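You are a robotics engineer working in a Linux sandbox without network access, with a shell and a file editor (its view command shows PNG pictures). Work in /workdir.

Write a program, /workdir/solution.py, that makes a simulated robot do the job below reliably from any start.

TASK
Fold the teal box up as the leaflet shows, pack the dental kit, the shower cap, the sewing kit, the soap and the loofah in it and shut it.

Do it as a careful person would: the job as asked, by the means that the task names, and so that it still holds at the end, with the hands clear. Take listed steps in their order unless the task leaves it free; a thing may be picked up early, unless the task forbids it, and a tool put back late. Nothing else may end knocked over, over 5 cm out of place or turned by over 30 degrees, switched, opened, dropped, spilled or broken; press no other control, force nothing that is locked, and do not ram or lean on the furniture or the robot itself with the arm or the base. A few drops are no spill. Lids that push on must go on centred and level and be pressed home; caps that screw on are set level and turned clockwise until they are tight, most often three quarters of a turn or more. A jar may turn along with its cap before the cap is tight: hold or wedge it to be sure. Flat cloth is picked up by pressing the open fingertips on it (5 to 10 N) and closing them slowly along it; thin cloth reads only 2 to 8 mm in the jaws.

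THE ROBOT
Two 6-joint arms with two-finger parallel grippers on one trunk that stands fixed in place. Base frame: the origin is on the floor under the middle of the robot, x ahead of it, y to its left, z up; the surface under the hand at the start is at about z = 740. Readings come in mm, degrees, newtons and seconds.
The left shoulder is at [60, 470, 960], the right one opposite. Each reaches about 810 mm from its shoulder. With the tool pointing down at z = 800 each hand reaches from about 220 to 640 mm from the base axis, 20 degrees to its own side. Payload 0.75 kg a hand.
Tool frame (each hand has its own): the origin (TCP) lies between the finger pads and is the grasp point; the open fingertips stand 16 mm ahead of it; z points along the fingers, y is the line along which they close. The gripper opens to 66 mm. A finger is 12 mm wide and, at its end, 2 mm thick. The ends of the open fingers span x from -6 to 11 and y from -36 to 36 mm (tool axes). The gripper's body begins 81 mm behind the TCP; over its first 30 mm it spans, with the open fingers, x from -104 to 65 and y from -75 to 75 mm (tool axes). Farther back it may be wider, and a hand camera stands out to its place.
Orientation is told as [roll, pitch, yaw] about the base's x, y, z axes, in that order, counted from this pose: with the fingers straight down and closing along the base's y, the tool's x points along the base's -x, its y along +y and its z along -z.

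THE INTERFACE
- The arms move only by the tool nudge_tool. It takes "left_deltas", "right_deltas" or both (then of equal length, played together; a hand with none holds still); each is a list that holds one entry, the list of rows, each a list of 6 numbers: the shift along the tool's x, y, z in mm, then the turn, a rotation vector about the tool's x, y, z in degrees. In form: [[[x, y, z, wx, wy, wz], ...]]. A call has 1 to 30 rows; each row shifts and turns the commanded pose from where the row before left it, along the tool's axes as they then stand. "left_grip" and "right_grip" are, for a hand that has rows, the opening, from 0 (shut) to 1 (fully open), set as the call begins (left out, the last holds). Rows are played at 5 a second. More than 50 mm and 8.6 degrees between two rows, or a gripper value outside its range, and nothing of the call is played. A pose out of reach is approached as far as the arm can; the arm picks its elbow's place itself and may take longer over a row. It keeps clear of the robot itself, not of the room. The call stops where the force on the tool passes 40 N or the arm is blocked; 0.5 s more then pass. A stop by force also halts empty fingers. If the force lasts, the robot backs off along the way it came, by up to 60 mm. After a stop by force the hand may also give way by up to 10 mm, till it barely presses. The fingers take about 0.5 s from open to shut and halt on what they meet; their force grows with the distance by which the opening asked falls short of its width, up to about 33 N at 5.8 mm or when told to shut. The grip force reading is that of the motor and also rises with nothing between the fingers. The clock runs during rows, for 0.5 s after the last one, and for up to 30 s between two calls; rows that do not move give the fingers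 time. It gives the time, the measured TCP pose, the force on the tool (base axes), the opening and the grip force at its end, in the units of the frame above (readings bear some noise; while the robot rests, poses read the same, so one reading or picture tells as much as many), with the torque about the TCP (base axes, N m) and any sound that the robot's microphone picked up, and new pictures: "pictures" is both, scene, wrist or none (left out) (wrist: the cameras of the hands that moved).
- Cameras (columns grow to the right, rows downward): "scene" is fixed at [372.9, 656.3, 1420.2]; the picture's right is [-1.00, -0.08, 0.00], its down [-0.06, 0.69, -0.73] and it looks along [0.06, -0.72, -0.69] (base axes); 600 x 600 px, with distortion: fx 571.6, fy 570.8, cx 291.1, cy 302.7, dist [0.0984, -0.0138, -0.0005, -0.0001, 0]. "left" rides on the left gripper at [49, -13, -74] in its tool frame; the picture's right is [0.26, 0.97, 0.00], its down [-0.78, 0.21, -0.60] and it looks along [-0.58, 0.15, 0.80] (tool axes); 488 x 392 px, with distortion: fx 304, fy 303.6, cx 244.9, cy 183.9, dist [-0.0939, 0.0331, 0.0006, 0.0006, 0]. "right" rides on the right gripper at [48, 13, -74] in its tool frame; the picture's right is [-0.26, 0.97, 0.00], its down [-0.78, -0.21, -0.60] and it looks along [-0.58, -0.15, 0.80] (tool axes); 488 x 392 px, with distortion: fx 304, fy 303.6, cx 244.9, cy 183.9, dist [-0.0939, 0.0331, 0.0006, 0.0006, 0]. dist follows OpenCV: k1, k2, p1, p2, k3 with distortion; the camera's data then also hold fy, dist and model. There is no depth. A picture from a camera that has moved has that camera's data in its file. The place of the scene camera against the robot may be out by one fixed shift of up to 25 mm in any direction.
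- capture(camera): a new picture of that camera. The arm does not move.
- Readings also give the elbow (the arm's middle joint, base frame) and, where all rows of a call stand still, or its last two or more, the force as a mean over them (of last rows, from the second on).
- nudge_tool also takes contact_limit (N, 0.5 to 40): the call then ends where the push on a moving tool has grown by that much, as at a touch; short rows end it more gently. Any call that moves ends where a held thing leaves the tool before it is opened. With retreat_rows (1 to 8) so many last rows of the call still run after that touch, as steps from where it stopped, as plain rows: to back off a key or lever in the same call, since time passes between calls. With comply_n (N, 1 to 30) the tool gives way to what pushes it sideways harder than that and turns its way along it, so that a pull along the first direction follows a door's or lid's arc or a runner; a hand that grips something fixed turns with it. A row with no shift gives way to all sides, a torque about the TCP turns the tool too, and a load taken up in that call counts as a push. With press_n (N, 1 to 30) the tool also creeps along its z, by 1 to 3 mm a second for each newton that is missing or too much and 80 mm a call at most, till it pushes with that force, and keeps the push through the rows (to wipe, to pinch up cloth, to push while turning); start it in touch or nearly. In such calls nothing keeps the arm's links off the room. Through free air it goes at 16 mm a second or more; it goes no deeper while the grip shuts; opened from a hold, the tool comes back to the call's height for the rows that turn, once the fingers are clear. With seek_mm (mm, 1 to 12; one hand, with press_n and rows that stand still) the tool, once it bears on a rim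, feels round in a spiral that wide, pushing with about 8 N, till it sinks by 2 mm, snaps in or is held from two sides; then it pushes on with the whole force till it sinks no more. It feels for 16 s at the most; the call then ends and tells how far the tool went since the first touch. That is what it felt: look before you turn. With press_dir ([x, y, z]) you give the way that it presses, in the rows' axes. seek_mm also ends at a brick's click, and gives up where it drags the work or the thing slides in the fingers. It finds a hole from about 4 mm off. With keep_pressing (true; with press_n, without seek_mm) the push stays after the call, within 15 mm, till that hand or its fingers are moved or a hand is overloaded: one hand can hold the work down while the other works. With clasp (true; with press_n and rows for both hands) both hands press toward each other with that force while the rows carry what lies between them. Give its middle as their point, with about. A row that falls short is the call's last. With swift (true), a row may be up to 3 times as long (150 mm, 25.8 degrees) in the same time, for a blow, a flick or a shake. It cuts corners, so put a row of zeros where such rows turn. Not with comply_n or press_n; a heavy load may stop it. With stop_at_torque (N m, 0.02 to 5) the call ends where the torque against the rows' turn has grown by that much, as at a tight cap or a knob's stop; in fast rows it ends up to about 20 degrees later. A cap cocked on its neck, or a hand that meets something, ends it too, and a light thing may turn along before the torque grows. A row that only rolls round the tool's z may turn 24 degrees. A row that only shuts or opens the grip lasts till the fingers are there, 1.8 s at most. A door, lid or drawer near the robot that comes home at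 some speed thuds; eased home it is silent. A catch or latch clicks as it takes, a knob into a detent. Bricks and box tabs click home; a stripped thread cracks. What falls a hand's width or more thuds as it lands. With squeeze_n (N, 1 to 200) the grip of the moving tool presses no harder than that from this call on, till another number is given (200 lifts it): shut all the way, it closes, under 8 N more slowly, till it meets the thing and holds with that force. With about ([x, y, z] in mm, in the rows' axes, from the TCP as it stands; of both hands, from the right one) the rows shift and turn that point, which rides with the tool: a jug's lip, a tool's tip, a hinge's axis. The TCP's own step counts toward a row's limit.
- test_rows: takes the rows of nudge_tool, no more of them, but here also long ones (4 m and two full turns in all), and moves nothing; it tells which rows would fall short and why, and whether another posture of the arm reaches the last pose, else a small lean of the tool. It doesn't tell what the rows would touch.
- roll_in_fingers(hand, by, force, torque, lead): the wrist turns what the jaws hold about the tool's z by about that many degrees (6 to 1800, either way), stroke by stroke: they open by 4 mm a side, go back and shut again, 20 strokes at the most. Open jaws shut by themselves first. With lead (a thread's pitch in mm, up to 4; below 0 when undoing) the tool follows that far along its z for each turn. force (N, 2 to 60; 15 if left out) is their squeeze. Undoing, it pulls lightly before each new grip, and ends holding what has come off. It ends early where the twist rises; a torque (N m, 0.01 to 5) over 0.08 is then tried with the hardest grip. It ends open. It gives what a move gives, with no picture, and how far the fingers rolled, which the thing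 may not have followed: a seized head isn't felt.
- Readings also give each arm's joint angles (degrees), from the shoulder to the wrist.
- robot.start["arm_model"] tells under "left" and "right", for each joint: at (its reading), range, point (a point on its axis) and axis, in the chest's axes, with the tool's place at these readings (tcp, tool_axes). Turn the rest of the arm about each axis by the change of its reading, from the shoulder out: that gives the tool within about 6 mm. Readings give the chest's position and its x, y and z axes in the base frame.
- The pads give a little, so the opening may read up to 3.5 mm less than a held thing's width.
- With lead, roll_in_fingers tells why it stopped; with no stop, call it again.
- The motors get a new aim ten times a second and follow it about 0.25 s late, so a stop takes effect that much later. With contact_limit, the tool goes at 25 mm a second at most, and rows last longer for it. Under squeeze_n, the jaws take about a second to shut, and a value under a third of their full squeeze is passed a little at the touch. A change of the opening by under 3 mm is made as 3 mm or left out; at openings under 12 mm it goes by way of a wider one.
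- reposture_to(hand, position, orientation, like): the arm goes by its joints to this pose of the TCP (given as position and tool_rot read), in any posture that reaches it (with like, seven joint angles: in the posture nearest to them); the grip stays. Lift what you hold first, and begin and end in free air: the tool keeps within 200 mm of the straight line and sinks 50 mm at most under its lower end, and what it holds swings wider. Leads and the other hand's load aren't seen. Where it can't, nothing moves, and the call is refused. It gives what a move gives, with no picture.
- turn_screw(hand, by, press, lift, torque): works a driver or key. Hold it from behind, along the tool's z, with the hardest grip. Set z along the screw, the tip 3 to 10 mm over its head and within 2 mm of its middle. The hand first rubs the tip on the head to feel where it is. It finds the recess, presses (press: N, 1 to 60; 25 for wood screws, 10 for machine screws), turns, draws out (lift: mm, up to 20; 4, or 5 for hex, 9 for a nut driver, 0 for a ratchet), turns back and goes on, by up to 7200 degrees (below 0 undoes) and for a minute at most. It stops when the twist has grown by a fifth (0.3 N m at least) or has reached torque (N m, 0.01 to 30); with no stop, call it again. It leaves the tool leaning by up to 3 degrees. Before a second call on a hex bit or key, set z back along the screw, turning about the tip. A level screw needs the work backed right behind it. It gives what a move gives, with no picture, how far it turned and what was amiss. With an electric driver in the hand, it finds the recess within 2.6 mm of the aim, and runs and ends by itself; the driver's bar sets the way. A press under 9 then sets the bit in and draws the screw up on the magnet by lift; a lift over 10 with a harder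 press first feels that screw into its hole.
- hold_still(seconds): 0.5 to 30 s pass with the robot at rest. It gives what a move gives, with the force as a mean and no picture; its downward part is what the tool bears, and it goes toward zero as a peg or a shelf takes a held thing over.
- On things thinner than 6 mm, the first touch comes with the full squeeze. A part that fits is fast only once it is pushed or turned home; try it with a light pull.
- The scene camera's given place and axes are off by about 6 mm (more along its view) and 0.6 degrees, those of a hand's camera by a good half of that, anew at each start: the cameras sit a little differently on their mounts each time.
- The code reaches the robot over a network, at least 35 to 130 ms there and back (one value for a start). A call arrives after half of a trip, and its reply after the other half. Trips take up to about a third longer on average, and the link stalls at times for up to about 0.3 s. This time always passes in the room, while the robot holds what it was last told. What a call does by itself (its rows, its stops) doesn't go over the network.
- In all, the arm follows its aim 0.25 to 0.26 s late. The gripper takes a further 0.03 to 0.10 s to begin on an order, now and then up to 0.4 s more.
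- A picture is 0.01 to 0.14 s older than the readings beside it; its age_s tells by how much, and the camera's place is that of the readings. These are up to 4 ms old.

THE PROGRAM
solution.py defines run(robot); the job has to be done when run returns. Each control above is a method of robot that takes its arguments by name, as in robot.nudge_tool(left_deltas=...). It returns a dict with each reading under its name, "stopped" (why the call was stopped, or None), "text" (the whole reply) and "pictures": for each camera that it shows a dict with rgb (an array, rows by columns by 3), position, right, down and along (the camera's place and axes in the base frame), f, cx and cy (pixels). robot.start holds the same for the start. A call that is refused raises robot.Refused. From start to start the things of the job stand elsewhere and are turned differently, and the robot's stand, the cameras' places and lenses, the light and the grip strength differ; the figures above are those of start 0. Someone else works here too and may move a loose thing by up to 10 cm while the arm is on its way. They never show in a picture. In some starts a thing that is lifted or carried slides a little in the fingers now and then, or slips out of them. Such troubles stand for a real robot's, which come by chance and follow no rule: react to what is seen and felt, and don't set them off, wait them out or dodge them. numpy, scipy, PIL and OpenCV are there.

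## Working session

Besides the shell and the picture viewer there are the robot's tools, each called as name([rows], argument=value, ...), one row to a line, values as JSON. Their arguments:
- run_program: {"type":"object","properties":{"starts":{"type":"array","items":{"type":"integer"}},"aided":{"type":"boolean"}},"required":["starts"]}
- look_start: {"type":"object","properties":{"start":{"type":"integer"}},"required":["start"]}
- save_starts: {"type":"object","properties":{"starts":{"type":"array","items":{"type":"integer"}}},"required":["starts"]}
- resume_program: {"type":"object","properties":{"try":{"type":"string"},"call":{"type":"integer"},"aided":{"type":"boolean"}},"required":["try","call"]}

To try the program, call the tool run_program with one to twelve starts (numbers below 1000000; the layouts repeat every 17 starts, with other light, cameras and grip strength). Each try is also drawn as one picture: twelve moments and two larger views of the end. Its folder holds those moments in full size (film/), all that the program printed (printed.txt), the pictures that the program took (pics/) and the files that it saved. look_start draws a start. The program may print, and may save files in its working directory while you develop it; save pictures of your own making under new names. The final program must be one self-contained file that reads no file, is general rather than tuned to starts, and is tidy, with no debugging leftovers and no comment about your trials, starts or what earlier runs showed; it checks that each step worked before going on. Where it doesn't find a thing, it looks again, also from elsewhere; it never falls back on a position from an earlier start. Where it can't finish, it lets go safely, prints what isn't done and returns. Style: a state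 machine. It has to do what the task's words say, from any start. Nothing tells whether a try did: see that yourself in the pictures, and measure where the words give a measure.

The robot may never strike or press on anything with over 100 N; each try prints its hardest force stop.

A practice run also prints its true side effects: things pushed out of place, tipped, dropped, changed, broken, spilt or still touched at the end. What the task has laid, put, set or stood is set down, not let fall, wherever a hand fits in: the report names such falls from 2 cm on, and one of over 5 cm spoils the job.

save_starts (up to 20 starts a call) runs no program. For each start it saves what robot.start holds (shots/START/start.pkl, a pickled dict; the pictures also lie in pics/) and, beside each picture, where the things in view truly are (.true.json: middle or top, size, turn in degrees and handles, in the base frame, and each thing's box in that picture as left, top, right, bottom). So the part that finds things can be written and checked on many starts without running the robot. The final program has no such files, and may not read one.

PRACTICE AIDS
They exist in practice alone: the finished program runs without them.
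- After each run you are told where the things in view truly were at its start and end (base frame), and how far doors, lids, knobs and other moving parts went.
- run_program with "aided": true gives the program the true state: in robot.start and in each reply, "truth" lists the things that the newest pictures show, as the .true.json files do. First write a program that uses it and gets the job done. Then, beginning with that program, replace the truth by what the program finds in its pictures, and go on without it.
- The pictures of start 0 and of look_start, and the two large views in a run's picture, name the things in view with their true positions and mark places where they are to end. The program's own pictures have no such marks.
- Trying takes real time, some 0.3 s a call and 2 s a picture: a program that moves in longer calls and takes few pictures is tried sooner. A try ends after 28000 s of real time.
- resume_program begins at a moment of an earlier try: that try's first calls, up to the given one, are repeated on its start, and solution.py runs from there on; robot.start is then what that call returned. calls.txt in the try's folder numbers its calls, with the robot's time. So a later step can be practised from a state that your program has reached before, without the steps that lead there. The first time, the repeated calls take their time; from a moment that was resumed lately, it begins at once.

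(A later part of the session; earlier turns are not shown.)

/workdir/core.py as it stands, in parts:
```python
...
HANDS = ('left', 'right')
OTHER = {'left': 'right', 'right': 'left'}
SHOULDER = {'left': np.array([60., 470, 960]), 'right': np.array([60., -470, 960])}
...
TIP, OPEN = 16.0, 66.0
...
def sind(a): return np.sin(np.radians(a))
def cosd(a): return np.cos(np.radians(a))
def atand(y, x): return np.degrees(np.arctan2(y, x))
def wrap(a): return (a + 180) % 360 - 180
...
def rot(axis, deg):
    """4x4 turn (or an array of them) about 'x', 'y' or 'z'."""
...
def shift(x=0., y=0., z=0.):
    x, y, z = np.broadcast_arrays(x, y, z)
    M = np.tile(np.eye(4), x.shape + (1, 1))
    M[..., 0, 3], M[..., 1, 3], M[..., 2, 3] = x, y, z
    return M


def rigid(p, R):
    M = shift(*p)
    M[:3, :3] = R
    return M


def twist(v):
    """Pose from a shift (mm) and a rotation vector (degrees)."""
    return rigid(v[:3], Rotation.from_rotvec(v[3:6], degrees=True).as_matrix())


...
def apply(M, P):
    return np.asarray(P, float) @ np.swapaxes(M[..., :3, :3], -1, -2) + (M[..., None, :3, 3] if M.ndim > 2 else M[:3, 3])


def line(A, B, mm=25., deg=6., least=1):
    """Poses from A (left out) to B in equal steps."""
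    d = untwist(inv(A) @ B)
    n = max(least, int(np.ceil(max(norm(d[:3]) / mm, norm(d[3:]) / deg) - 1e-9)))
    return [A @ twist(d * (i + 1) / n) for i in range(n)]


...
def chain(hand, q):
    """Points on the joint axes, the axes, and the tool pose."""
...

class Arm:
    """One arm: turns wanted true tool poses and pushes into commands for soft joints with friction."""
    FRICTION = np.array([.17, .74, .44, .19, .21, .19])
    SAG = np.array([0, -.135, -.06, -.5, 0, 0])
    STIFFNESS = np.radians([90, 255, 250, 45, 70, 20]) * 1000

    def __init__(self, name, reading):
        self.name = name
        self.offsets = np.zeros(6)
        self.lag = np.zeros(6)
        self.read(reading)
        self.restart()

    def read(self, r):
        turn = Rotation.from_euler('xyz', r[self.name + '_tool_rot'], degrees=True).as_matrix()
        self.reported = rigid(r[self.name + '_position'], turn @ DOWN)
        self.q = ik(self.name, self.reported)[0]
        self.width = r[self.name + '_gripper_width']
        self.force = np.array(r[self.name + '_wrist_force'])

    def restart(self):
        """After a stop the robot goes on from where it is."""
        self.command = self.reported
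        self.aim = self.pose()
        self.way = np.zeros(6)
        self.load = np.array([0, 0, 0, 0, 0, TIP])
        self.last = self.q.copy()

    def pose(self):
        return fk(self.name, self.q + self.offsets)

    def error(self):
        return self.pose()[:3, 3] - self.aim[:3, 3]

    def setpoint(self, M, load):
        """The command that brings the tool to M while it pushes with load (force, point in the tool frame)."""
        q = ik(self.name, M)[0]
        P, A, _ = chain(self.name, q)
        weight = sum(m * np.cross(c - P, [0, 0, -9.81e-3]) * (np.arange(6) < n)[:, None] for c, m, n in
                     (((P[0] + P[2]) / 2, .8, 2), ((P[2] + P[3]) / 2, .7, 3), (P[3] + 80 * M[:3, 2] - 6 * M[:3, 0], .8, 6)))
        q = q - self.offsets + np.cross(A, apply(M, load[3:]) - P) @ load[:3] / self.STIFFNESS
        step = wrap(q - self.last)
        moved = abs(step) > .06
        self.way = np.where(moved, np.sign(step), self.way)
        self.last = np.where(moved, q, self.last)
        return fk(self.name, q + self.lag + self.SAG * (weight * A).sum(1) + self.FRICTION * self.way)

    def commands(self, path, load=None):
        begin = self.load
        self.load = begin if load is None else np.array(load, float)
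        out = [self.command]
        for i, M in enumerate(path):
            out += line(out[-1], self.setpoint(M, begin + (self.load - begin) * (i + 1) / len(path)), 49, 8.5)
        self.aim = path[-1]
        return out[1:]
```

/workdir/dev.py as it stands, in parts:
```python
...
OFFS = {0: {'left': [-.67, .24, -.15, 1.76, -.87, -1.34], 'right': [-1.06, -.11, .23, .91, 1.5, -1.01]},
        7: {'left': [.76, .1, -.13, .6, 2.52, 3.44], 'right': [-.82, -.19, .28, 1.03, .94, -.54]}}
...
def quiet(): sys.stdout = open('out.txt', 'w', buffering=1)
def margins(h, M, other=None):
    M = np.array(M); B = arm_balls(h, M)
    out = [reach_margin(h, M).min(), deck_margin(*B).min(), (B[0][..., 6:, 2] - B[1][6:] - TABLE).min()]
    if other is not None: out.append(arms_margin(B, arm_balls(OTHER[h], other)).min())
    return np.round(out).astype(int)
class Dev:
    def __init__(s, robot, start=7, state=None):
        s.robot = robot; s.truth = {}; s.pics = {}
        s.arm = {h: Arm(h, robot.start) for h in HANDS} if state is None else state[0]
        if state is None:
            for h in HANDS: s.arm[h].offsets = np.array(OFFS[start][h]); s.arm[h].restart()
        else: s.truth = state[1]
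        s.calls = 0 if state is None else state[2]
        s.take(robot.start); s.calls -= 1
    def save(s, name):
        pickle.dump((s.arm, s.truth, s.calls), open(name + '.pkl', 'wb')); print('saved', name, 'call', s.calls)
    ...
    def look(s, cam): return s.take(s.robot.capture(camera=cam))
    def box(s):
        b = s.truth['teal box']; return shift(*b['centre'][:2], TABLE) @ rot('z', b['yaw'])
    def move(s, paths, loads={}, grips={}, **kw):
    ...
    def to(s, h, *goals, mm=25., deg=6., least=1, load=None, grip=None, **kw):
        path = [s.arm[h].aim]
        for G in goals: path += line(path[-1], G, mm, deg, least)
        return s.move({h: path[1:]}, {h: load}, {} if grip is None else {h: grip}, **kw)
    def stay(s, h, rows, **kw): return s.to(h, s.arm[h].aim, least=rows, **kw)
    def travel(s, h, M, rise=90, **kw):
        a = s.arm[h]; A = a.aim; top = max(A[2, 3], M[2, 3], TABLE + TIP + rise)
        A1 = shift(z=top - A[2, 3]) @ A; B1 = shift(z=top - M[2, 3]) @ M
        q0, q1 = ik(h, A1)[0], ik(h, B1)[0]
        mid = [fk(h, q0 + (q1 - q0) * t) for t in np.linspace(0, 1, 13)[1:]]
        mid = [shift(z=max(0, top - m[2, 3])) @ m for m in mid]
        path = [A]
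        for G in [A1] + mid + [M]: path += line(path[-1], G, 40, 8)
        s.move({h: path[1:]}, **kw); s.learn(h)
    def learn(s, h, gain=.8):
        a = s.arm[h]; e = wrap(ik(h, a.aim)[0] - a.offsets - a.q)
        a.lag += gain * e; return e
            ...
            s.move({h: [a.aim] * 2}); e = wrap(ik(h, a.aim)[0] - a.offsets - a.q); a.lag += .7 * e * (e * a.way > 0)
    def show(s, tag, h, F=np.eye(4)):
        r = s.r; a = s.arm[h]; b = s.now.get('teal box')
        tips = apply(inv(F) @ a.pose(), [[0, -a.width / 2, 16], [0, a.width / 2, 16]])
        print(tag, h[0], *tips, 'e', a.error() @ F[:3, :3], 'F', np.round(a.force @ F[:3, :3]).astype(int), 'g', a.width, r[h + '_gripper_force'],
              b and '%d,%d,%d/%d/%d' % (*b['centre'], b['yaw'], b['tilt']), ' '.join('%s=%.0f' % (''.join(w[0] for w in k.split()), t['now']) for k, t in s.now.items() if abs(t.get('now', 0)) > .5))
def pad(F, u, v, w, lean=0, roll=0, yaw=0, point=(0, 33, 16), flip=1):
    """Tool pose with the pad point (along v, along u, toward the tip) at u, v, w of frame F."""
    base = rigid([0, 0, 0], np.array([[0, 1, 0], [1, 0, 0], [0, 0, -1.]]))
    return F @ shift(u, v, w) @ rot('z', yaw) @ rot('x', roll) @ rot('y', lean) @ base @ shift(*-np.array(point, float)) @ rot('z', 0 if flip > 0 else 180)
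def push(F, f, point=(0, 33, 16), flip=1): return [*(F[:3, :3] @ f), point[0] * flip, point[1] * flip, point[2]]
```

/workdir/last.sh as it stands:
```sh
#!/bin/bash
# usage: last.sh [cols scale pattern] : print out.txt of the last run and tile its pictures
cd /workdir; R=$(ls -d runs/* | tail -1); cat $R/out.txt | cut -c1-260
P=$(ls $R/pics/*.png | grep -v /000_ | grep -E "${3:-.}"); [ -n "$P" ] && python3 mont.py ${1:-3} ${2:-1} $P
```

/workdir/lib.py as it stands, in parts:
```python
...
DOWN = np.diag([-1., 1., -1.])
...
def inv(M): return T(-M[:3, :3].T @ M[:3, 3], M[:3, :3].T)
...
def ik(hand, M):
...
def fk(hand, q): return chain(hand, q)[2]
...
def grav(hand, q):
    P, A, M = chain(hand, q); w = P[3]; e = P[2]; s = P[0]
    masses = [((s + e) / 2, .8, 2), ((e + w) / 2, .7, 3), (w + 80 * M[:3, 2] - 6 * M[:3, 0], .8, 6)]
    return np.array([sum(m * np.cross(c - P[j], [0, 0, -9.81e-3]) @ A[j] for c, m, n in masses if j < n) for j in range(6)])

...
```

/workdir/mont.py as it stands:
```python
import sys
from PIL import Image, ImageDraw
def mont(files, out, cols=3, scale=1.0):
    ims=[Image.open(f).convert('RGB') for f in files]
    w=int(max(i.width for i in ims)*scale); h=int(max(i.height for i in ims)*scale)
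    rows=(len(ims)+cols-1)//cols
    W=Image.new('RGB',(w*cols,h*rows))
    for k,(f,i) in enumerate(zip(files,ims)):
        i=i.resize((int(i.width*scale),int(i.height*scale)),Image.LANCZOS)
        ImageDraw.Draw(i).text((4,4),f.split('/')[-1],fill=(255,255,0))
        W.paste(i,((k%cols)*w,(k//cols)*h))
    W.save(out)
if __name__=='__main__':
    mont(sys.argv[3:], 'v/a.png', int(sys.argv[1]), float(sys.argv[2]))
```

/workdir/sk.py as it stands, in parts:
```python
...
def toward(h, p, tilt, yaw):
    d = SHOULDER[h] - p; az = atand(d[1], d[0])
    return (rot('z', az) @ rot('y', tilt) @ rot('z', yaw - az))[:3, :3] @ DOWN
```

```bash
cd /workdir
cat > solution.py <<'EOF'
import sys; sys.path.insert(0, '/workdir')
from sk import *
def run(robot):
    quiet()
    b = Dev(robot); rng = np.random.default_rng(1); log = []
    for a in b.arm.values(): a.offsets = np.zeros(6); a.restart(); a.FRICTION = np.zeros(6); a.SAG = np.zeros(6)
    for k in range(36):
        paths = {}
        for h in HANDS:
            s = 1 if h == 'left' else -1; A = b.arm[h].aim
            if k % 4 == 0:
                while True:
                    p = np.array([rng.uniform(260, 380), s * rng.uniform(130, 300) if k % 8 else s * rng.uniform(130, 170), rng.uniform(850, 880)])
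                    if k % 8 == 0: p[0] += 50
                    G = rigid(p, toward(h, p, rng.uniform(-10, 25), rng.uniform(-40, 40)))
                    if margins(h, G).min() > 12: break
                paths[h] = line(A, G, 30, 6)
            else:
                paths[h] = line(A, shift(*rng.normal(0, 6, 3)) @ A @ twist(np.r_[0, 0, 0, rng.normal(0, 2.5, 3)]), 4, 2)
        q0 = {h: b.arm[h].q for h in HANDS}
        b.move(paths)
        log.append({h: (q0[h], b.arm[h].q, ik(h, np.array(paths[h]))[0], b.arm[h].force) for h in HANDS})
    pickle.dump(log, open('log.pkl', 'wb'))
EOF
```

```text
(no output)
```

run_program(starts=[7,4])

```text
start 7: the program ran to its end; ended at 55 s after 36 calls; force stops 0; side effects: none; picture: runs/029_start7/film.png
truly, at the start (base frame, mm): teal box middle [379.0, 50.0, 741.0], turned 11.0 degrees; dental kit middle [334.0, -379.0, 758.0], turned 101.0 degrees; teal box inside top [379.0, 52.0, 743.0], turned 11.0 degrees; shower cap middle [424.0, -411.0, 758.0], turned 101.0 degrees; sewing kit middle [406.0, -317.0, 756.0], turned 101.0 degrees; soap middle [510.0, -395.0, 757.0], turned 101.0 degrees; loofah middle [492.0, -300.0, 759.0], turned 101.0 degrees; teal box left front ear middle [277.0, -85.0, 741.0], turned to -0.0 degrees (shut 90.0, open 0.0); teal box left side middle [255.0, 25.0, 741.0], turned to 0.0 degrees (shut 90.0, open 0.0); teal box front wall middle [402.0, -60.0, 741.0], turned to -0.0 degrees (shut 90.0, open 0.0); teal box wall top middle [407.0, -88.0, 741.0], turned to -0.0 degrees (shut 90.0, open 0.0); teal box inner wall middle [413.0, -116.0, 741.0], turned to -0.0 degrees (shut 90.0, open 0.0); teal box left back ear middle [233.0, 135.0, 741.0], turned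 to 0.0 degrees (shut 90.0, open 0.0); teal box back wall middle [357.0, 160.0, 741.0], turned to -0.0 degrees (shut 90.0, open 0.0); teal box right front ear middle [526.0, -35.0, 741.0], turned to -0.0 degrees (shut 90.0, open 0.0); teal box right side middle [504.0, 75.0, 741.0], turned to 0.0 degrees (shut 90.0, open 0.0)
truly, at the end (base frame, mm): teal box middle [379.0, 50.0, 741.0], turned 11.0 degrees; dental kit middle [334.0, -379.0, 758.0], turned 101.0 degrees; teal box inside top [379.0, 52.0, 743.0], turned 11.0 degrees; shower cap middle [424.0, -411.0, 758.0], turned 101.0 degrees; soap middle [510.0, -395.0, 757.0], turned 101.0 degrees; loofah middle [492.0, -300.0, 759.0], turned 101.0 degrees; teal box back wall middle [357.0, 160.0, 741.0], turned to -0.0 degrees (shut 90.0, open 0.0); teal box inner wall middle [413.0, -116.0, 741.0], turned to -0.0 degrees (shut 90.0, open 0.0); teal box wall top middle [407.0, -88.0, 741.0], turned to -0.0 degrees (shut 90.0, open 0.0); teal box lid middle [336.0, 265.0, 741.0], turned to -0.0 degrees (shut 90.0, open 0.0); teal box right back ear middle [482.0, 185.0, 741.0], turned to 0.0 degrees (shut 90.0, open 0.0); teal box front wall middle [402.0, -60.0, 741.0], turned to -0.0 degrees (shut 90.0, open 0.0); teal box left back ear middle [233.0, 135.0, 741.0], turned to 0.0 degrees (shut 90.0, open 0.0); teal box right lid wing middle [450.0, 292.0, 741.0], turned to 0.0 degrees (shut 90.0, open 0.0); teal box right side middle [504.0, 75.0, 741.0], turned to 0.0 degrees (shut 90.0, open 0.0); teal box left lid wing middle [221.0, 245.0, 741.0], turned to 0.0 degrees (shut 90.0, open 0.0)
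truly, parts that move: teal box left front ear turns from 90 (shut) to 0 (open) degrees: -0 at the start, -0 to -0 on the way, -0 at the end; teal box left side turns from 90 (shut) to 0 (open) degrees: 0 at the start, 0 to 0 on the way, 0 at the end; teal box front wall turns from 90 (shut) to 0 (open) degrees: -0 at the start, -0 to -0 on the way, -0 at the end; teal box wall top turns from 90 (shut) to 0 (open) degrees: -0 at the start, -0 to -0 on the way, -0 at the end; teal box inner wall turns from 90 (shut) to 0 (open) degrees: -0 at the start, -0 to -0 on the way, -0 at the end; teal box left back ear turns from 90 (shut) to 0 (open) degrees: 0 at the start, 0 to 0 on the way, 0 at the end; teal box back wall turns from 90 (shut) to 0 (open) degrees: -0 at the start, -0 to -0 on the way, -0 at the end; teal box right front ear turns from 90 (shut) to 0 (open) degrees: -0 at the start, -0 to -0 on the way, -0 at the end

start 4: the program ran to its end; ended at 56 s after 36 calls; force stops 0; side effects: none; picture: runs/029_start4/film.png
truly, at the start (base frame, mm): teal box middle [421.0, 94.0, 741.0], turned 26.0 degrees; dental kit middle [503.0, -210.0, 758.0], turned -2.0 degrees; teal box inside top [420.0, 96.0, 743.0], turned 26.0 degrees; shower cap middle [453.0, -291.0, 758.0], turned -2.0 degrees; sewing kit middle [549.0, -293.0, 756.0], turned -2.0 degrees; soap middle [451.0, -379.0, 757.0], turned -2.0 degrees; loofah middle [547.0, -381.0, 759.0], turned -2.0 degrees; sundries board middle [501.0, -302.0, 744.0], turned -2.0 degrees; teal box left side middle [307.0, 37.0, 741.0], turned to 0.0 degrees (shut 90.0, open 0.0); teal box left front ear middle [357.0, -63.0, 741.0], turned to -0.0 degrees (shut 90.0, open 0.0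); teal box front wall middle [471.0, -6.0, 741.0], turned to -0.0 degrees (shut 90.0, open 0.0); teal box wall top middle [484.0, -32.0, 741.0], turned to -0.0 degrees (shut 90.0, open 0.0); teal box left back ear middle [257.0, 138.0, 741.0], turned to 0.0 degrees (shut 90.0, open 0.0); teal box inner wall middle [496.0, -58.0, 741.0], turned to -0.0 degrees (shut 90.0, open 0.0); teal box back wall middle [371.0, 195.0, 741.0], turned to -0.0 degrees (shut 90.0, open 0.0); teal box right side middle [535.0, 151.0, 741.0], turned to 0.0 degrees (shut 90.0, open 0.0)
truly, at the end (base frame, mm): teal box middle [421.0, 94.0, 741.0], turned 26.0 degrees; dental kit middle [503.0, -210.0, 758.0], turned -2.0 degrees; teal box inside top [420.0, 96.0, 743.0], turned 26.0 degrees; shower cap middle [453.0, -291.0, 758.0], turned -2.0 degrees; sewing kit middle [549.0, -293.0, 756.0], turned -2.0 degrees; soap middle [451.0, -379.0, 757.0], turned -2.0 degrees; loofah middle [547.0, -381.0, 759.0], turned -2.0 degrees; teal box back wall middle [371.0, 195.0, 741.0], turned to -0.0 degrees (shut 90.0, open 0.0); teal box left back ear middle [257.0, 138.0, 741.0], turned to 0.0 degrees (shut 90.0, open 0.0); teal box left front ear middle [357.0, -63.0, 741.0], turned to -0.0 degrees (shut 90.0, open 0.0); teal box lid middle [323.0, 290.0, 741.0], turned to -0.0 degrees (shut 90.0, open 0.0); teal box inner wall middle [496.0, -58.0, 741.0], turned to -0.0 degrees (shut 90.0, open 0.0); teal box left side middle [307.0, 37.0, 741.0], turned to 0.0 degrees (shut 90.0, open 0.0); teal box right back ear middle [485.0, 251.0, 741.0], turned to 0.0 degrees (shut 90.0, open 0.0); teal box wall top middle [484.0, -32.0, 741.0], turned to -0.0 degrees (shut 90.0, open 0.0);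 teal box right side middle [535.0, 151.0, 741.0], turned to 0.0 degrees (shut 90.0, open 0.0)
truly, parts that move: teal box left side turns from 90 (shut) to 0 (open) degrees: 0 at the start, 0 to 0 on the way, 0 at the end; teal box left front ear turns from 90 (shut) to 0 (open) degrees: -0 at the start, -0 to -0 on the way, -0 at the end; teal box front wall turns from 90 (shut) to 0 (open) degrees: -0 at the start, -0 to -0 on the way, -0 at the end; teal box wall top turns from 90 (shut) to 0 (open) degrees: -0 at the start, -0 to -0 on the way, -0 at the end; teal box left back ear turns from 90 (shut) to 0 (open) degrees: 0 at the start, 0 to 0 on the way, 0 at the end; teal box inner wall turns from 90 (shut) to 0 (open) degrees: -0 at the start, -0 to -0 on the way, -0 at the end; teal box back wall turns from 90 (shut) to 0 (open) degrees: -0 at the start, -0 to -0 on the way, -0 at the end; teal box right side turns from 90 (shut) to 0 (open) degrees: 0 at the start, 0 to 0 on the way, 0 at the end
```

```bash
cd /workdir; cat > an6.py <<'EOF'
from dev import *
import lib, glob
np.set_printoptions(precision=2)
for f in sorted(glob.glob('runs/029*/log.pkl')):
    log=pickle.load(open(f,'rb'))
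    for h in HANDS:
        Q=np.array([l[h][1] for l in log]); Q0=np.array([l[h][0] for l in log]); C=np.array([l[h][2][-1] for l in log]); G=np.array([lib.grav(h,q) for q in Q])
        Cp=np.array([l[h][2][-2] if len(l[h][2])>1 else l[h][0] for l in log])
        out=[]
        for j in range(6):
            d=Q[:,j]-Q0[:,j]; ok=(abs(d)>.15)&(np.sign(d)==np.sign(C[:,j]-Cp[:,j])); s=np.sign(d)
            A=np.c_[np.ones(len(d)),s,G[:,j]-G[:,j].mean()][ok]; y=(C-Q)[ok,j]
            x=np.linalg.lstsq(np.r_[A,[[0,0,.1]]],np.r_[y,0],rcond=None)[0]
            out.append('n%d %.2f f%.2f g%.2f sd%.2f'%(ok.sum(),*x,np.std(A@x-y)))
            if j in(1,2) and 'start7' in f: print(np.round(np.c_[G[ok,j],d[ok],y].T,2)[:,:14])
        print(f[5:15],h[0],' | '.join(out))
EOF
python3 an6.py
```

```text
029_start4 l n30 -0.05 f0.16 g0.00 sd0.13 | n24 0.19 f0.70 g0.03 sd0.10 | n35 -0.31 f0.45 g0.13 sd0.20 | n31 0.36 f0.27 g5.20 sd0.32 | n33 0.17 f0.22 g-0.55 sd0.24 | n34 -0.26 f0.27 g3.87 sd0.33
029_start4 r n32 0.01 f0.18 g0.00 sd0.15 | n22 -0.30 f0.73 g-0.09 sd0.20 | n33 -0.12 f0.49 g-0.17 sd0.29 | n32 0.58 f0.22 g2.80 sd0.20 | n30 0.03 f0.33 g-0.74 sd0.30 | n34 -0.37 f0.18 g-1.12 sd0.32
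[[  5.28   5.31   5.42   5.42   5.48   5.41   5.55   6.1    6.03   5.95   5.87   6.15   6.36   6.22]
 [-32.95   1.71   1.41  -2.92   0.4   -0.72   1.69   6.83  -0.79  -0.73  -0.34   1.42   0.21  -0.45]
 [ -0.45   0.87   0.82  -0.47   0.87  -0.39   0.96   0.92  -0.62  -0.67  -0.48   0.93   0.61  -0.91]]
[[  2.81   2.76   2.67   2.92   2.95   2.95   2.93   2.9    2.9    2.88   2.82   2.94   2.98   2.98]
 [ 79.25   1.26  -1.76  -6.17  -0.95   0.52  -2.14 -11.24   1.16   2.16   1.75  -2.5   -0.78  -1.89]
 [  0.26   0.41  -0.81  -0.74  -0.9   -0.01  -0.92  -0.67   0.31   0.33   0.07  -0.92  -0.54  -0.86]]
029_start7 l n29 -0.12 f0.17 g0.00 sd0.10 | n25 0.15 f0.68 g-0.09 sd0.12 | n34 -0.27 f0.49 g0.07 sd0.15 | n34 0.83 f0.30 g8.56 sd0.43 | n33 0.10 f0.21 g-0.52 sd0.23 | n34 -0.73 f0.14 g7.48 sd0.44
[[  5.67   5.58   5.35   4.45   4.32   5.83   5.96   6.32   3.84   3.87   3.95   6.8    7.1    7.  ]
 [ 41.9   -1.25  -2.17  -5.91  -1.24  11.46   1.45   5.1  -24.31   1.34   0.65  26.06   3.55  -0.68]
 [  0.05  -1.16  -1.22  -0.95  -1.05   0.32   0.18   0.1   -0.98   0.24   0.09   0.27  -0.11  -1.68]]
[[  2.9    2.91   2.87   2.52   2.49   2.5    2.97   2.98   2.92   2.92   2.62   2.54   2.52   2.53]
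 [-14.31   1.49   3.88  10.53   1.64  -0.37 -20.99  -1.49  -5.28   0.44  37.12   2.57  -0.7   -0.76]
 [ -0.4    0.43   0.56   0.51   0.52  -0.48  -0.79  -0.47  -0.47   0.51   0.68   0.55  -0.27  -0.34]]
029_start7 r n31 0.01 f0.15 g0.00 sd0.09 | n23 -0.54 f0.71 g-0.14 sd0.14 | n34 0.01 f0.54 g-0.11 sd0.15 | n34 0.51 f0.23 g2.26 sd0.26 | n31 -0.07 f0.24 g-0.57 sd0.17 | n36 -0.33 f0.16 g-1.26 sd0.32
```

```bash
cd /workdir && cat > an6.py <<'EOF'
from dev import *
import lib, glob
np.set_printoptions(precision=2)
for f in sorted(glob.glob('runs/029*/log.pkl')):
    log=pickle.load(open(f,'rb'))
    for h in HANDS:
        Q=np.array([l[h][1] for l in log]); Q0=np.array([l[h][0] for l in log]); C=np.array([l[h][2][-1] for l in log]); G=np.array([lib.grav(h,q) for q in Q])
        Cp=np.array([l[h][2][-2] if len(l[h][2])>1 else l[h][0] for l in log])
        M=fk(h,C); M0=fk(h,Q0[0]); d=Q-Q0; ok=(abs(d)>.15)&(np.sign(d)==np.sign(C-Cp)); s=np.sign(d)
        for name,w in (('const0',100),('const',.1)):
            def res(x):
                start=rigid(M0[:3,3]+x[:3],Rotation.from_rotvec(x[3:6],degrees=True).as_matrix()@DOWN)
                q=ik(h,start@inv(M0)@M)[0]
                return (q-Q-x[6:12]*s-x[12:18]*G-x[18:24])
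            r=least_squares(lambda x:np.r_[res(x)[ok],x[18:]*w,x[12:18]*.05],np.zeros(24)); x=r.x; e=res(x)
            print(f[5:15],h[0],name,x[:6],'f',x[6:12],'g',x[13:18],'c',x[18:] if w<1 else '','sd',np.array([e[ok[:,j],j].std() for j in range(6)]))
EOF
python3 an6.py
```

```text
029_start4 l const0 [-1.64  2.05  7.18  0.22  0.17 -0.35] f [0.18 0.71 0.44 0.18 0.22 0.28] g [-0.14  0.03 -1.33 -0.24 -2.4 ] c  sd [0.13 0.11 0.18 0.21 0.23 0.28]
029_start4 l const [-1.85  1.55  8.57  0.34 -0.07 -0.6 ] f [0.18 0.71 0.45 0.2  0.22 0.27] g [-0.03  0.08  0.66 -0.24 -0.56] c [ 0.   -0.74 -0.4   0.39  0.27  0.12] sd [0.13 0.1  0.17 0.19 0.22 0.28]
029_start4 r const0 [-0.82 -1.47  4.71  0.05  0.02  0.13] f [0.19 0.76 0.49 0.22 0.32 0.19] g [-0.21  0.06  0.67 -0.89 -3.93] c  sd [0.14 0.22 0.28 0.17 0.3  0.29]
029_start4 r const [-1.76 -2.4   1.79  0.14  0.24  0.32] f [0.21 0.74 0.49 0.23 0.33 0.23] g [-0.16  0.16  0.82 -0.77 -6.52] c [-0.   -0.29  0.32  0.32 -0.54 -0.43] sd [0.15 0.19 0.26 0.16 0.29 0.27]
029_start7 l const0 [ 0.06 -0.37 10.97 -0.17  0.22 -0.32] f [0.19 0.7  0.48 0.2  0.2  0.21] g [-0.15 -0.08  0.81 -0.41  2.08] c  sd [0.09 0.11 0.15 0.26 0.23 0.26]
029_start7 l const [ 0.48 -0.53 12.68 -0.39  0.4  -0.02] f [0.18 0.69 0.49 0.19 0.2  0.2 ] g [-0.17  0.16  0.67 -0.57  2.01] c [-0.   -0.05 -0.59 -0.32  0.06 -0.17] sd [0.09 0.11 0.14 0.25 0.22 0.25]
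029_start7 r const0 [ 0.34  0.01  3.16  0.01 -0.07 -0.02] f [0.15 0.72 0.55 0.22 0.25 0.16] g [-0.21 -0.09  0.05 -0.59 -2.05] c  sd [0.09 0.16 0.15 0.25 0.16 0.29]
029_start7 r const [-0.03 -0.12  3.19  0.17 -0.03 -0.05] f [0.16 0.71 0.54 0.22 0.25 0.17] g [-0.15 -0.22 -0.3  -0.68 -2.48] c [ 0.   -0.43  0.42  0.21 -0.02 -0.1 ] sd [0.1  0.14 0.15 0.25 0.16 0.29]
```

```bash
cd /workdir && python3 - <<'EOF'
import re
s=open('core.py').read()
a=s.index('class Arm:')
s=s[:a]+'''class Arm:
    """One arm: turns wanted true tool poses and pushes into commands for soft joints with friction."""
    FRICTION = np.array([.17, .71, .48, .2, .23, .19])
    SAG = np.array([0, -.16, -.07, -.3, -.5, 0])
    STIFFNESS = np.radians([90, 255, 250, 45, 70, 20]) * 1000

    def __init__(self, name, reading):
        self.name = name
        self.offsets = np.zeros(6)
        self.read(reading)
        self.restart()
        self.command = rigid(self.reported[:3, 3] + [0, 0, 7], DOWN)

    def read(self, r):
        turn = Rotation.from_euler('xyz', r[self.name + '_tool_rot'], degrees=True).as_matrix()
        self.reported = rigid(r[self.name + '_position'], turn @ DOWN)
        self.q = ik(self.name, self.reported)[0]
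        self.width = r[self.name + '_gripper_width']
        self.force = np.array(r[self.name + '_wrist_force'])

    def restart(self):
        """After a stop the robot goes on from where it is."""
        self.command = self.reported
        self.aim = self.pose()
        self.bias = np.zeros(3)
        self.way = np.zeros(6)
        self.load = np.array([0, 0, 0, 0, 0, TIP])
        self.last = self.q.copy()

    def pose(self):
        return fk(self.name, self.q + self.offsets)

    def error(self):
        return self.pose()[:3, 3] - self.aim[:3, 3]

    def setpoint(self, M, load):
        """The command that brings the tool to M while it pushes with load (force, point in the tool frame)."""
        q = ik(self.name, shift(*self.bias) @ M)[0]
        P, A, _ = chain(self.name, q)
        weight = sum(m * np.cross(c - P, [0, 0, -9.81e-3]) * (np.arange(6) < n)[:, None] for c, m, n in
                     (((P[0] + P[2]) / 2, .8, 2), ((P[2] + P[3]) / 2, .7, 3), (P[3] + 80 * M[:3, 2] - 6 * M[:3, 0], .8, 6)))
        give = np.cross(A, apply(M, load[3:]) - P) @ load[:3] / self.STIFFNESS
        q = q - self.offsets
        step = wrap(q - self.last)
        moved = abs(step) > .06
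        self.way = np.where(moved, np.sign(step), self.way)
        self.last = np.where(moved, q, self.last)
        return fk(self.name, q + give + self.SAG * (weight * A).sum(1) + self.FRICTION * self.way)

    def commands(self, path, load=None):
        begin = self.load
        self.load = begin if load is None else np.array(load, float)
        out = [self.command]
        for i, M in enumerate(path):
            out += line(out[-1], self.setpoint(M, begin + (self.load - begin) * (i + 1) / len(path)), 49, 8.5)
        self.aim = path[-1]
        return out[1:]
'''
open('core.py','w').write(s)
s=open('dev.py').read()
s=s.replace("s.arm[h].offsets = np.array(OFFS[start][h]); s.arm[h].restart()","s.arm[h].offsets = np.array(OFFS[start][h]); s.arm[h].aim = s.arm[h].pose()")
a=s.index("    def learn("); b=s.index("    def show(")
s=s[:a]+'''    def learn(s, h):
        a = s.arm[h]; a.bias -= a.error()
'''+s[b:]
s=s.replace("s.move({h: path[1:]}, **kw); s.learn(h)","s.move({h: path[1:]}, **kw); print('   arrive', h[0], a.error(), a.bias); s.learn(h)")
open('dev.py','w').write(s)
EOF
cat > sk.py <<'EOF'
from dev import *
MID = (0, 0, 16)
def hold_pose(B, x, y, yaw, roll, z=3, flip=1):
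    return pad(B, x, y, z, roll=roll, yaw=yaw, point=(-6 * np.sign(roll), 0, 16), flip=flip)
def hold(b, g, H, V=24, rise=90):
    b.travel(g, shift(z=15) @ H, rise=rise, grips={g: 66})
    b.move({g: line(b.arm[g].aim, H, 5)}); b.stay(g, 3, load=[0, 0, -V, *MID]); b.show('hold', g, b.box())
def unhold(b, g, up=80):
    b.stay(g, 2, load=[0, 0, 0, *MID]); H = b.arm[g].aim
    b.to(g, shift(z=8) @ H, shift(z=up) @ H, mm=20)
def work(b, h, goals, f, point=MID, mm=25., deg=6., least=1, counter=.8, **kw):
    """Move h through goals pushing with f (base axes); the holder pushes back."""
    g = OTHER[h]; G = b.arm[g]; path = [b.arm[h].aim]
    for M in goals: path += line(path[-1], M, mm, deg, least)
    paths = {h: path[1:]}; loads = {h: [*f, *point]}
    if G.load[2] < 0: paths[g] = [G.aim] * len(paths[h]); loads[g] = [-counter * f[0], -counter * f[1], G.load[2], *MID]
    return b.move(paths, loads, **kw)
def get_under(b, h, F, L, s, flip, lean=7, N=10, roll=16):
    """s: the side (along v) that the hand ends up leaning to"""
    A = b.arm[h]; c = (-6 * s, 33, 16); R = F[:3, :3]; fl = np.array([flip, flip, 1]); u = L - 2.5
    def P(u, w, roll, yaw, c, v=0): return pad(F, u, v, w, lean, roll * s, yaw * s, c, flip)
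    def height(): return apply(inv(F) @ A.pose(), c * fl)[2]
    b.travel(h, P(L + 6, 12, 3, -10, c), grips={h: 66})
    b.to(h, P(L + 5, 0, 3, -10, c), mm=4); b.stay(h, 2, load=push(F, [0, 0, -7], c, flip))
    z0 = height(); b.show('table', h, F)
    work(b, h, [P(u, z0, 3, -10, c)], R @ [-N, 0, -7], c * fl, mm=2); b.show('edge', h, F)
    for r in (roll / 2, roll):
        w = z0 + 12 * sind(r)
        work(b, h, [P(u, w, -r, -10, c)], R @ [-N, 0, -3], c * fl, deg=4); b.show('roll', h, F)
        A.bias[2] -= max(0, height() - w - .5)
    c2 = (6 * s, 33, 16 - 12 * sind(roll))
    work(b, h, [P(u, w, -roll, 0, c), P(u, w + 1, -roll, 10, c2, 12.5 * s)], R @ [-N, 0, 0], c2 * fl, deg=4); b.show('walk', h, F)
    return z0, c2
def side(b, h, F, s, flip, L=51.5, roll=16):
    z0, c = get_under(b, h, F, L, s, flip); R = F[:3, :3]; fl = np.array([flip, flip, 1])
    work(b, h, [pad(F, (L - 2) * cosd(t) + 1.5 * sind(t), 12.5 * s, z0 + L * sind(t), min(15, t), -roll * s, 10 * s, c, flip) for t in (12, 18, 25, 35, 45, 55)], R @ [-8, 0, 0], c * fl, mm=4, deg=4); b.show('th55', h, F)
    c = (0, 33, 16); r = 38
    def arc(t): return pad(F, r * cosd(t) + 1.5 * sind(t), 6 * s, 1.5 + r * sind(t) - 1.5 * cosd(t), 8, -roll * s, 0, c, flip)
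    work(b, h, [arc(78)], R @ [-5, 0, -1], c * fl, mm=6, deg=4); b.show('th75', h, F)
    work(b, h, map(arc, (90, 105, 122)), R @ [-8, 0, -4], c * fl, mm=6); b.show('th120', h, F)
    b.stay(h, 20); b.show('held', h, F)
    work(b, h, [arc(100), arc(80), pad(F, 32, 6 * s, 40, 8, -roll * s, 0, c, flip)], [0, 0, 0], mm=10)
    b.to(h, pad(F, 40, 6 * s, 90, 8, -roll * s, 0, c, flip)); b.show('free', h, F)
def ear_path(B, sx, sy, R):
    return [rigid(apply(B, [x * sx, y * sy, 27]), R) @ shift(z=-16) for x, y in ((150, 128), (105, 128), (85, 124), (72, 112), (69, 94), (78, 72))]
def ear(b, h, B, sx, sy, R):
    path = ear_path(B, sx, sy, R); RB = B[:3, :3]
    b.travel(h, path[0], grips={h: 0})
    work(b, h, path[1:3], RB @ [-1.5 * sx, -1 * sy, 0], mm=10); b.show('ear1', h, B)
    work(b, h, path[3:5], RB @ [0, -2.5 * sy, 0], mm=8); b.show('ear2', h, B)
    work(b, h, path[5:], RB @ [sx, -2.5 * sy, 0], mm=8); b.show('ear3', h, B)
    b.stay(h, 12); b.show('held', h, B)
    work(b, h, path[-2:1:-1], [0, 0, 0], mm=15)
    b.to(h, shift(z=60) @ b.arm[h].aim); b.show('free', h, B)
def toward(h, p, tilt, yaw):
    d = SHOULDER[h] - p; az = atand(d[1], d[0])
    return (rot('z', az) @ rot('y', tilt) @ rot('z', yaw - az))[:3, :3] @ DOWN
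EOF
cp runs/028_start7/solution.py solution.py; sed -i 's/, V=18//' solution.py
```

```text
(no output)
```

run_program(starts=[7], aided=true)

```text
start 7: the program crashed; ended at 110 s after 50 calls; force stops 0; side effects: welcome is still touched; picture: runs/030_start7/film.png
truly, at the start (base frame, mm): teal box middle [379.0, 50.0, 741.0], turned 11.0 degrees; dental kit middle [334.0, -379.0, 758.0], turned 101.0 degrees; teal box inside top [379.0, 52.0, 743.0], turned 11.0 degrees; shower cap middle [424.0, -411.0, 758.0], turned 101.0 degrees; sewing kit middle [406.0, -317.0, 756.0], turned 101.0 degrees; soap middle [510.0, -395.0, 757.0], turned 101.0 degrees; loofah middle [492.0, -300.0, 759.0], turned 101.0 degrees; teal box left front ear middle [277.0, -85.0, 741.0], turned to -0.0 degrees (shut 90.0, open 0.0); teal box left side middle [255.0, 25.0, 741.0], turned to 0.0 degrees (shut 90.0, open 0.0); teal box front wall middle [402.0, -60.0, 741.0], turned to -0.0 degrees (shut 90.0, open 0.0); teal box wall top middle [407.0, -88.0, 741.0], turned to -0.0 degrees (shut 90.0, open 0.0); teal box inner wall middle [413.0, -116.0, 741.0], turned to -0.0 degrees (shut 90.0, open 0.0); teal box left back ear middle [233.0, 135.0, 741.0], turned to 0.0 degrees (shut 90.0, open 0.0); teal box back wall middle [357.0, 160.0, 741.0], turned to -0.0 degrees (shut 90.0, open 0.0); teal box right front ear middle [526.0, -35.0, 741.0], turned to -0.0 degrees (shut 90.0, open 0.0); teal box right side middle [504.0, 75.0, 741.0], turned to 0.0 degrees (shut 90.0, open 0.0)
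truly, at the end (base frame, mm): teal box middle [396.0, 64.0, 741.0], turned 17.0 degrees; dental kit middle [334.0, -379.0, 758.0], turned 101.0 degrees; teal box inside top [395.0, 66.0, 743.0], turned 17.0 degrees; soap middle [510.0, -395.0, 757.0], turned 101.0 degrees; loofah middle [492.0, -300.0, 759.0], turned 101.0 degrees; teal box back wall middle [363.0, 172.0, 741.0], turned to 0.0 degrees (shut 90.0, open 0.0); teal box left front ear middle [330.0, -74.0, 767.0], turned to 7.4 degrees (shut 90.0, open 0.0); teal box right side middle [498.0, 96.0, 767.0], turned to 77.2 degrees (shut 90.0, open 0.0); teal box left side middle [293.0, 33.0, 766.0], turned to 76.1 degrees (shut 90.0, open 0.0); teal box right back ear middle [466.0, 203.0, 766.0], turned to -1.0 degrees (shut 90.0, open 0.0); teal box left back ear middle [260.0, 139.0, 766.0], turned to -0.0 degrees (shut 90.0, open 0.0); teal box front wall middle [429.0, -43.0, 741.0], turned to -0.0 degrees (shut 90.0, open 0.0); teal box wall top middle [438.0, -71.0, 742.0], turned to 0.8 degrees (shut 90.0, open 0.0); teal box inner wall middle [446.0, -98.0, 742.0], turned to 0.1 degrees (shut 90.0, open 0.0); teal box lid middle [331.0, 274.0, 742.0], turned to -0.0 degrees (shut 90.0, open 0.0); teal box right front ear middle [532.0, -11.0, 766.0], turned to -1.1 degrees (shut 90.0, open 0.0)
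truly, parts that move: teal box left front ear turns from 90 (shut) to 0 (open) degrees: -0 at the start, -0 to 19.2 on the way, 7.4 at the end; teal box left side turns from 90 (shut) to 0 (open) degrees: 0 at the start, 0 to 133 on the way, 76.1 at the end; teal box front wall turns from 90 (shut) to 0 (open) degrees: -0 at the start, -3.6 to -0 on the way, -0 at the end; teal box wall top turns from 90 (shut) to 0 (open) degrees: -0 at the start, -0 to 2.7 on the way, 0.8 at the end; teal box inner wall turns from 90 (shut) to 0 (open) degrees: -0 at the start, -0 to 0.1 on the way, 0.1 at the end; teal box left back ear turns from 90 (shut) to 0 (open) degrees: 0 at the start, 0 to 0 on the way, -0 at the end; teal box back wall turns from 90 (shut) to 0 (open) degrees: -0 at the start, -0 to 0.8 on the way, 0 at the end; teal box right front ear turns from 90 (shut) to 0 (open) degrees: -0 at the start, -1.1 to -0 on the way, -1.1 at the end
Traceback (most recent call last):
  File "solution.py", line 20, in run
    ear(b, 'right', b.box(), 1, -1, toward('right', apply(B, [100, -100, 0]), 20, -179))
    ~~~^^^^^^^^^^^^^^^^^^^^^^^^^^^^^^^^^^^^^^^^^^^^^^^^^^^^^^^^^^^^^^^^^^^^^^^^^^^^^^^^^
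  File "/workdir/sk.py", line 48, in ear
    b.travel(h, path[0], grips={h: 0})
    ~~~~~~~~^^^^^^^^^^^^^^^^^^^^^^^^^^
  File "/workdir/dev.py", line 70, in travel
    s.move({h: path[1:]}, **kw); print('   arrive', h[0], a.error(), a.bias); s.learn(h)
    ~~~~~~^^^^^^^^^^^^^^^^^^^^^
  File "/workdir/dev.py", line 42, in move
    if m[0] < -10: raise Blocked('reach')
                   ^^^^^^^^^^^^^^^^^^^^^^
core.Blocked: reach
```

```bash
cd /workdir && ./last.sh
```

```text
   arrive l [ 0.7 -0.9  2.4] [0. 0. 0.]
   arrive r [-3.   0.1 -4.1] [0. 0. 0.]
hold r [-64.1   5.    4.6] [1.9 5.  4.5] e [ 3.9 -0.6 -0.5] F [ 1  1 26] g 66.0 0.0 379,50,741/11/0 
   arrive l [-0.6 -1.7  3.6] [-0.7  0.9 -2.4]
table l [-6.1 15.8  8. ] [57.9  4.3  0.3] e [ 0.6 -1.2 -0.2] F [ 2 -3 13] g 65.5 0.0 379,50,741/11/0 
edge l [-14.2  16.8   9.1] [50.3  5.6  0.5] e [ 0.5 -0.   0.5] F [14 -7  2] g 66.0 0.3 379,50,741/11/0 
roll l [-14.   18.9  10. ] [50.1  5.8  1.6] e [0.3 0.3 1. ] F [18 -9  1] g 66.0 0.1 379,50,741/12/0 rs=2
roll l [-13.6  20.8  11.1] [50.2  6.2  2.8] e [0.6 1.  1.4] F [17 -8  2] g 66.0 0.4 379,51,741/12/0 rs=4
walk l [-14.6  -1.7  11.1] [50.4  6.2  3. ] e [0.8 1.1 0.3] F [15 -5  1] g 66.0 0.1 379,51,741/12/0 rs=4
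th55 l [-30.9   4.5  54.7] [32.6 10.5 37.5] e [ 2.9  4.9 -2.9] F [15 -7 -1] g 66.0 0.6 378,52,741/13/0 rs=47
th75 l [-55.4  13.   42.2] [ 9.8 10.4 32.4] e [ 0.8  4.4 -5.5] F [11 -7 -2] g 66.0 0.0 378,52,741/13/0 rs=72
th120 l [-89.2  12.6  37.1] [-24.1   9.2  26.8] e [-4.7  3.4 -7. ] F [12 -7 -1] g 66.0 0.1 378,52,741/13/0 rs=134
held l [-89.6  12.8  37.1] [-24.5   9.5  26.8] e [-5.1  3.7 -7. ] F [12 -7 -1] g 66.0 0.0 378,52,741/13/0 rbe=-1 rs=135 rfe=-1
free l [-25.    8.9  93.2] [40.3  6.1 84.1] e [ 0.4  0.2 -5.8] F [ 0  0 -6] g 66.0 0.1 378,52,741/13/0 rs=77 rbe=-1
saved side1 call 19
   arrive r [ 3.8 -0.9 -1. ] [ 3.  -0.1  4.1]
   arrive l [-0.7  0.7 -2.5] [-0.1  2.7 -7. ]
hold l [67.8 -8.1  3.7] [ 1.8 -7.3  3.6] e [-0.2 -2.  -1.4] F [ 0 -2 23] g 66.0 0.2 378,53,741/13/0 rs=77 rfe=-1 rbe=-1
   arrive r [-1.1 -0.7 -0.2] [-0.8  0.7  5.1]
table r [56.3  5.6  2.1] [-8.4 15.6 10.1] e [-1.3 -0.8  1.8] F [ 5  5 14] g 66.0 0.1 378,53,741/13/0 rs=77 rfe=-1 rbe=-1
edge r [52.8  5.7  2.2] [-12.2  14.1  10.2] e [ 2.6 -1.6  0.1] F [15  7 10] g 66.0 0.2 378,53,741/13/0 rs=77 rfe=-1 rbe=-1
roll r [52.7  5.6  1.8] [-12.   15.   10.6] e [ 2.6 -2.  -0.4] F [ 5 -4  1] g 66.0 0.3 378,53,741/13/0 ls=2 rs=77 rfe=-1 rbe=-1
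roll r [52.7  5.4  1.9] [-11.8  16.3  10.6] e [ 2.5 -1.7 -1. ] F [ 6 -4  1] g 66.0 0.4 378,53,741/13/0 ls=4 rs=77 rfe=-1 rbe=-1
walk r [52.   5.3  3. ] [-12.6  -5.6  11.3] e [ 2.4 -1.4 -1.3] F [17  9  2] g 66.0 0.3 378,53,741/13/0 ls=5 rs=77 rfe=-1 rbe=-1
th55 r [24.4  4.8 44.5] [-39.   -1.5  62. ] e [-5.2 -0.8  2.5] F [ 6  0 -4] g 66.0 0.0 378,53,741/13/0 rs=77 ls=63 rfe=-1 rbe=-1
th75 r [ 8.3  4.6 38.7] [-57.    6.2  48.1] e [-0.9 -1.9  0.6] F [10  6  3] g 66.0 0.0 378,53,741/13/0 rs=77 ls=81 rfe=-1 rbe=-1
th120 r [-24.3   6.6  33.9] [-89.5   9.2  43.5] e [-5.2  0.6 -0.3] F [9 6 4] g 66.0 0.1 378,53,741/13/0 rs=77 ls=132 rfe=-1 rbe=-1
held r [-26.3   7.7  34.1] [-91.5  10.6  43.9] e [-7.1  1.9  0. ] F [10  4  3] g 66.0 0.0 378,53,741/13/0 rs=77 ls=133 rfe=-1 rbe=-1
free r [39.8  7.  89.3] [-25.6   9.6  97.8] e [-0.3  1.  -0.9] F [ 1  0 -5] g 66.0 0.1 378,53,741/13/0 rs=77 ls=76 rfe=-1 rbe=-1
saved side2 call 38
   arrive r [ 0.7 -0.3 -0.1] [0.3 1.4 5.2]
   arrive l [-0.3  0.3  0.6] [ 0.5  2.  -4.5]
hold l [34.4 42.3  3.6] [-31.6  42.9   3.6] e [ 1.4 -1.7 -1.4] F [ 1 -1 21] g 66.0 0.2 379,52,741/13/0 rs=77 ls=76 rbe=-1
   arrive r [ 0.  -0.8  0.6] [-0.4  1.7  5.3]
ear1 r [ -94.5 -124.5   25.4] [ -94.5 -124.5   25.4] e [-9.2 -0.1 -1.6] F [-19 -14   9] g 0.0 16.1 379,53,743/13/1 lfe=19 bw=1 fw=-3 wt=2 ls=103 rs=77 rbe=-1
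ear2 r [-87.8 -88.5  23.1] [-87.8 -88.5  23.1] e [-18.3   5.9  -3.9] F [-20 -17   6] g 0.0 17.1 391,60,743/17/1 lfe=19 bw=1 ls=104 rs=77 fw=-4 wt=3 rbe=-1
ear3 r [-82.6 -85.1  23. ] [-82.6 -85.1  23. ] e [ -4.1 -12.5  -4.1] F [-19 -25   9] g 0.0 16.5 396,64,743/17/1 lfe=19 bw=1 ls=103 rs=77 fw=-3 wt=2 rbe=-1
held r [-82.3 -84.8  23. ] [-82.3 -84.8  23. ] e [ -3.8 -12.2  -4.1] F [-18 -24   8] g 0.0 16.5 396,64,743/17/1 lfe=19 bw=1 ls=103 rs=77 fw=-3 wt=2 rbe=-1
free r [ -84.2 -123.    85.4] [ -84.2 -123.    85.4] e [ 0.9  1.1 -1.6] F [-1  0 -4] g 0.0 16.4 396,64,741/17/0 lfe=7 rs=77 ls=76 rbe=-1 wt=1
   margins right [-35  88  95  60]
```

```bash
cd /workdir
python3 - <<'EOF'
s=open('sk.py').read()
s=s.replace("R = F[:3, :3]; fl = np.array([flip, flip, 1]); u = L - 2.5","R = F[:3, :3]; fl = np.array([flip, flip, 1]); u = L - .25 * N")
s=s.replace("    for r in (roll / 2, roll):\n","    bias = A.bias.copy()\n    for r in (roll / 2, roll):\n")
s=s.replace("    return z0, c2\n","    A.bias = bias\n    return z0, c2\n")
a=s.index("def ear_path"); b=s.index("def toward")
s=s[:a]+'''def ear_path(B, sx, sy, flip, roll, chi=20, lean=8):
    F = B @ rot('z', 90 - 90 * sx)
    return [pad(F, x, y * sy * sx, 14, lean, roll, chi * sx * sy, flip=flip) for x, y in ((135, 125), (105, 125), (85, 121), (71, 109), (67, 94), (76, 74))]
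def ear(b, h, B, sx, sy, flip, roll):
    path = ear_path(B, sx, sy, flip, roll); RB = B[:3, :3]; c = (0, 33 * flip, 16)
    b.travel(h, path[0], grips={h: 66})
    work(b, h, path[1:3], RB @ [-2 * sx, -1 * sy, 0], c, mm=10); b.show('ear1', h, B)
    work(b, h, path[3:5], RB @ [0, -3 * sy, 0], c, mm=8); b.show('ear2', h, B)
    work(b, h, path[5:], RB @ [sx, -3 * sy, 0], c, mm=8); b.show('ear3', h, B)
    b.stay(h, 10); b.show('held', h, B)
    work(b, h, path[-2:1:-1], [0, 0, 0], mm=15)
    b.to(h, shift(z=75) @ b.arm[h].aim); b.show('free', h, B)
def choose(h, make, options, H=None, cost=lambda *o: 0):
    best = max(((min(25, margins(h, make(*o), H).min()) - cost(*o), o) for o in options), key=lambda t: t[0])
    print('   choose', best[1], margins(h, make(*best[1]), H)); return best[1]
def do_ear(b, h, sx, sy):
    B = b.box()
    o = choose(h, lambda f, r: ear_path(B, sx, sy, f, r), itertools.product((1, -1), (0, -10, 10, -20, 20)), b.arm[OTHER[h]].aim, lambda f, r: abs(r) / 5)
    ear(b, h, B, sx, sy, *o)
def front_up(b, h, F, s, flip, L=107.7, roll=16):
    z0, c = get_under(b, h, F, L, s, flip, N=7); R = F[:3, :3]; fl = np.array([flip, flip, 1])
    for ts in ((8, 14, 20), (28, 36)):
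        work(b, h, [pad(F, (L - 2 - t / 6) * cosd(t), 12.5 * s, z0 + L * sind(t), min(20, 1.5 * t), -roll * s, 10 * s, c, flip) for t in ts], R @ [-4, 0, 0], c * fl, mm=6, deg=4); b.show('th', h, F)
    c = (0, 33, 16)
    def at(u, w): return pad(F, u, 6 * s, w, 15, -roll * s, 0, c, flip)
    work(b, h, [at(50, 55)], R @ [-3, 0, 0], c * fl, mm=8); b.show('mid', h, F)
    work(b, h, [at(20, 44), at(0, 42)], R @ [-8, 0, 0], c * fl, mm=8); b.show('up', h, F)
    b.stay(h, 15); b.show('held', h, F)
    work(b, h, [at(25, 44), at(55, 50)], [0, 0, 0], mm=15); b.show('back', h, F)
    b.to(h, at(85, 90), at(90, 135)); b.show('free', h, F)
'''+s[b:]
open('sk.py','w').write(s)
EOF
cat > solution.py <<'EOF'
import sys; sys.path.insert(0, '/workdir')
from sk import *
def run(robot):
    quiet()
    b = Dev(robot, state=pickle.load(open('/workdir/runs/030_start7/side2.pkl', 'rb')))
    B = b.box()
    b.travel('right', pad(B, -100, -150, 100, roll=20, point=MID))
    hold(b, 'left', hold_pose(B, 0, 55, 0, -20, flip=-1))
    do_ear(b, 'right', -1, -1); do_ear(b, 'right', 1, -1)
    unhold(b, 'left'); b.save('ears1')
    b.travel('left', pad(B, 0, 200, 120, roll=-10, point=MID))
    B = b.box()
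    hold(b, 'right', hold_pose(B, 0, -50, 0, 20))
    do_ear(b, 'left', -1, 1); do_ear(b, 'left', 1, 1)
    unhold(b, 'right'); b.save('ears2')
    B = b.box()
    b.travel('right', pad(B, -50, -200, 120, roll=10, point=MID))
    hold(b, 'left', hold_pose(B, 0, 55, 0, -20, flip=-1))
    F = b.box() @ rot('z', -90) @ shift(86.5, 0, 0)
    o = choose('right', lambda s, f: [pad(F, 110, 0, 0, 7, 3 * s, -10 * s, flip=f), pad(F, 0, 0, 42, 15, -16 * s, 10 * s, flip=f)], itertools.product((1, -1), (1, -1)), b.arm['left'].aim)
    front_up(b, 'right', F, *o); b.save('front1')
    b.look('left'); b.look('right'); b.look('scene')
EOF
```

```text
(no output)
```

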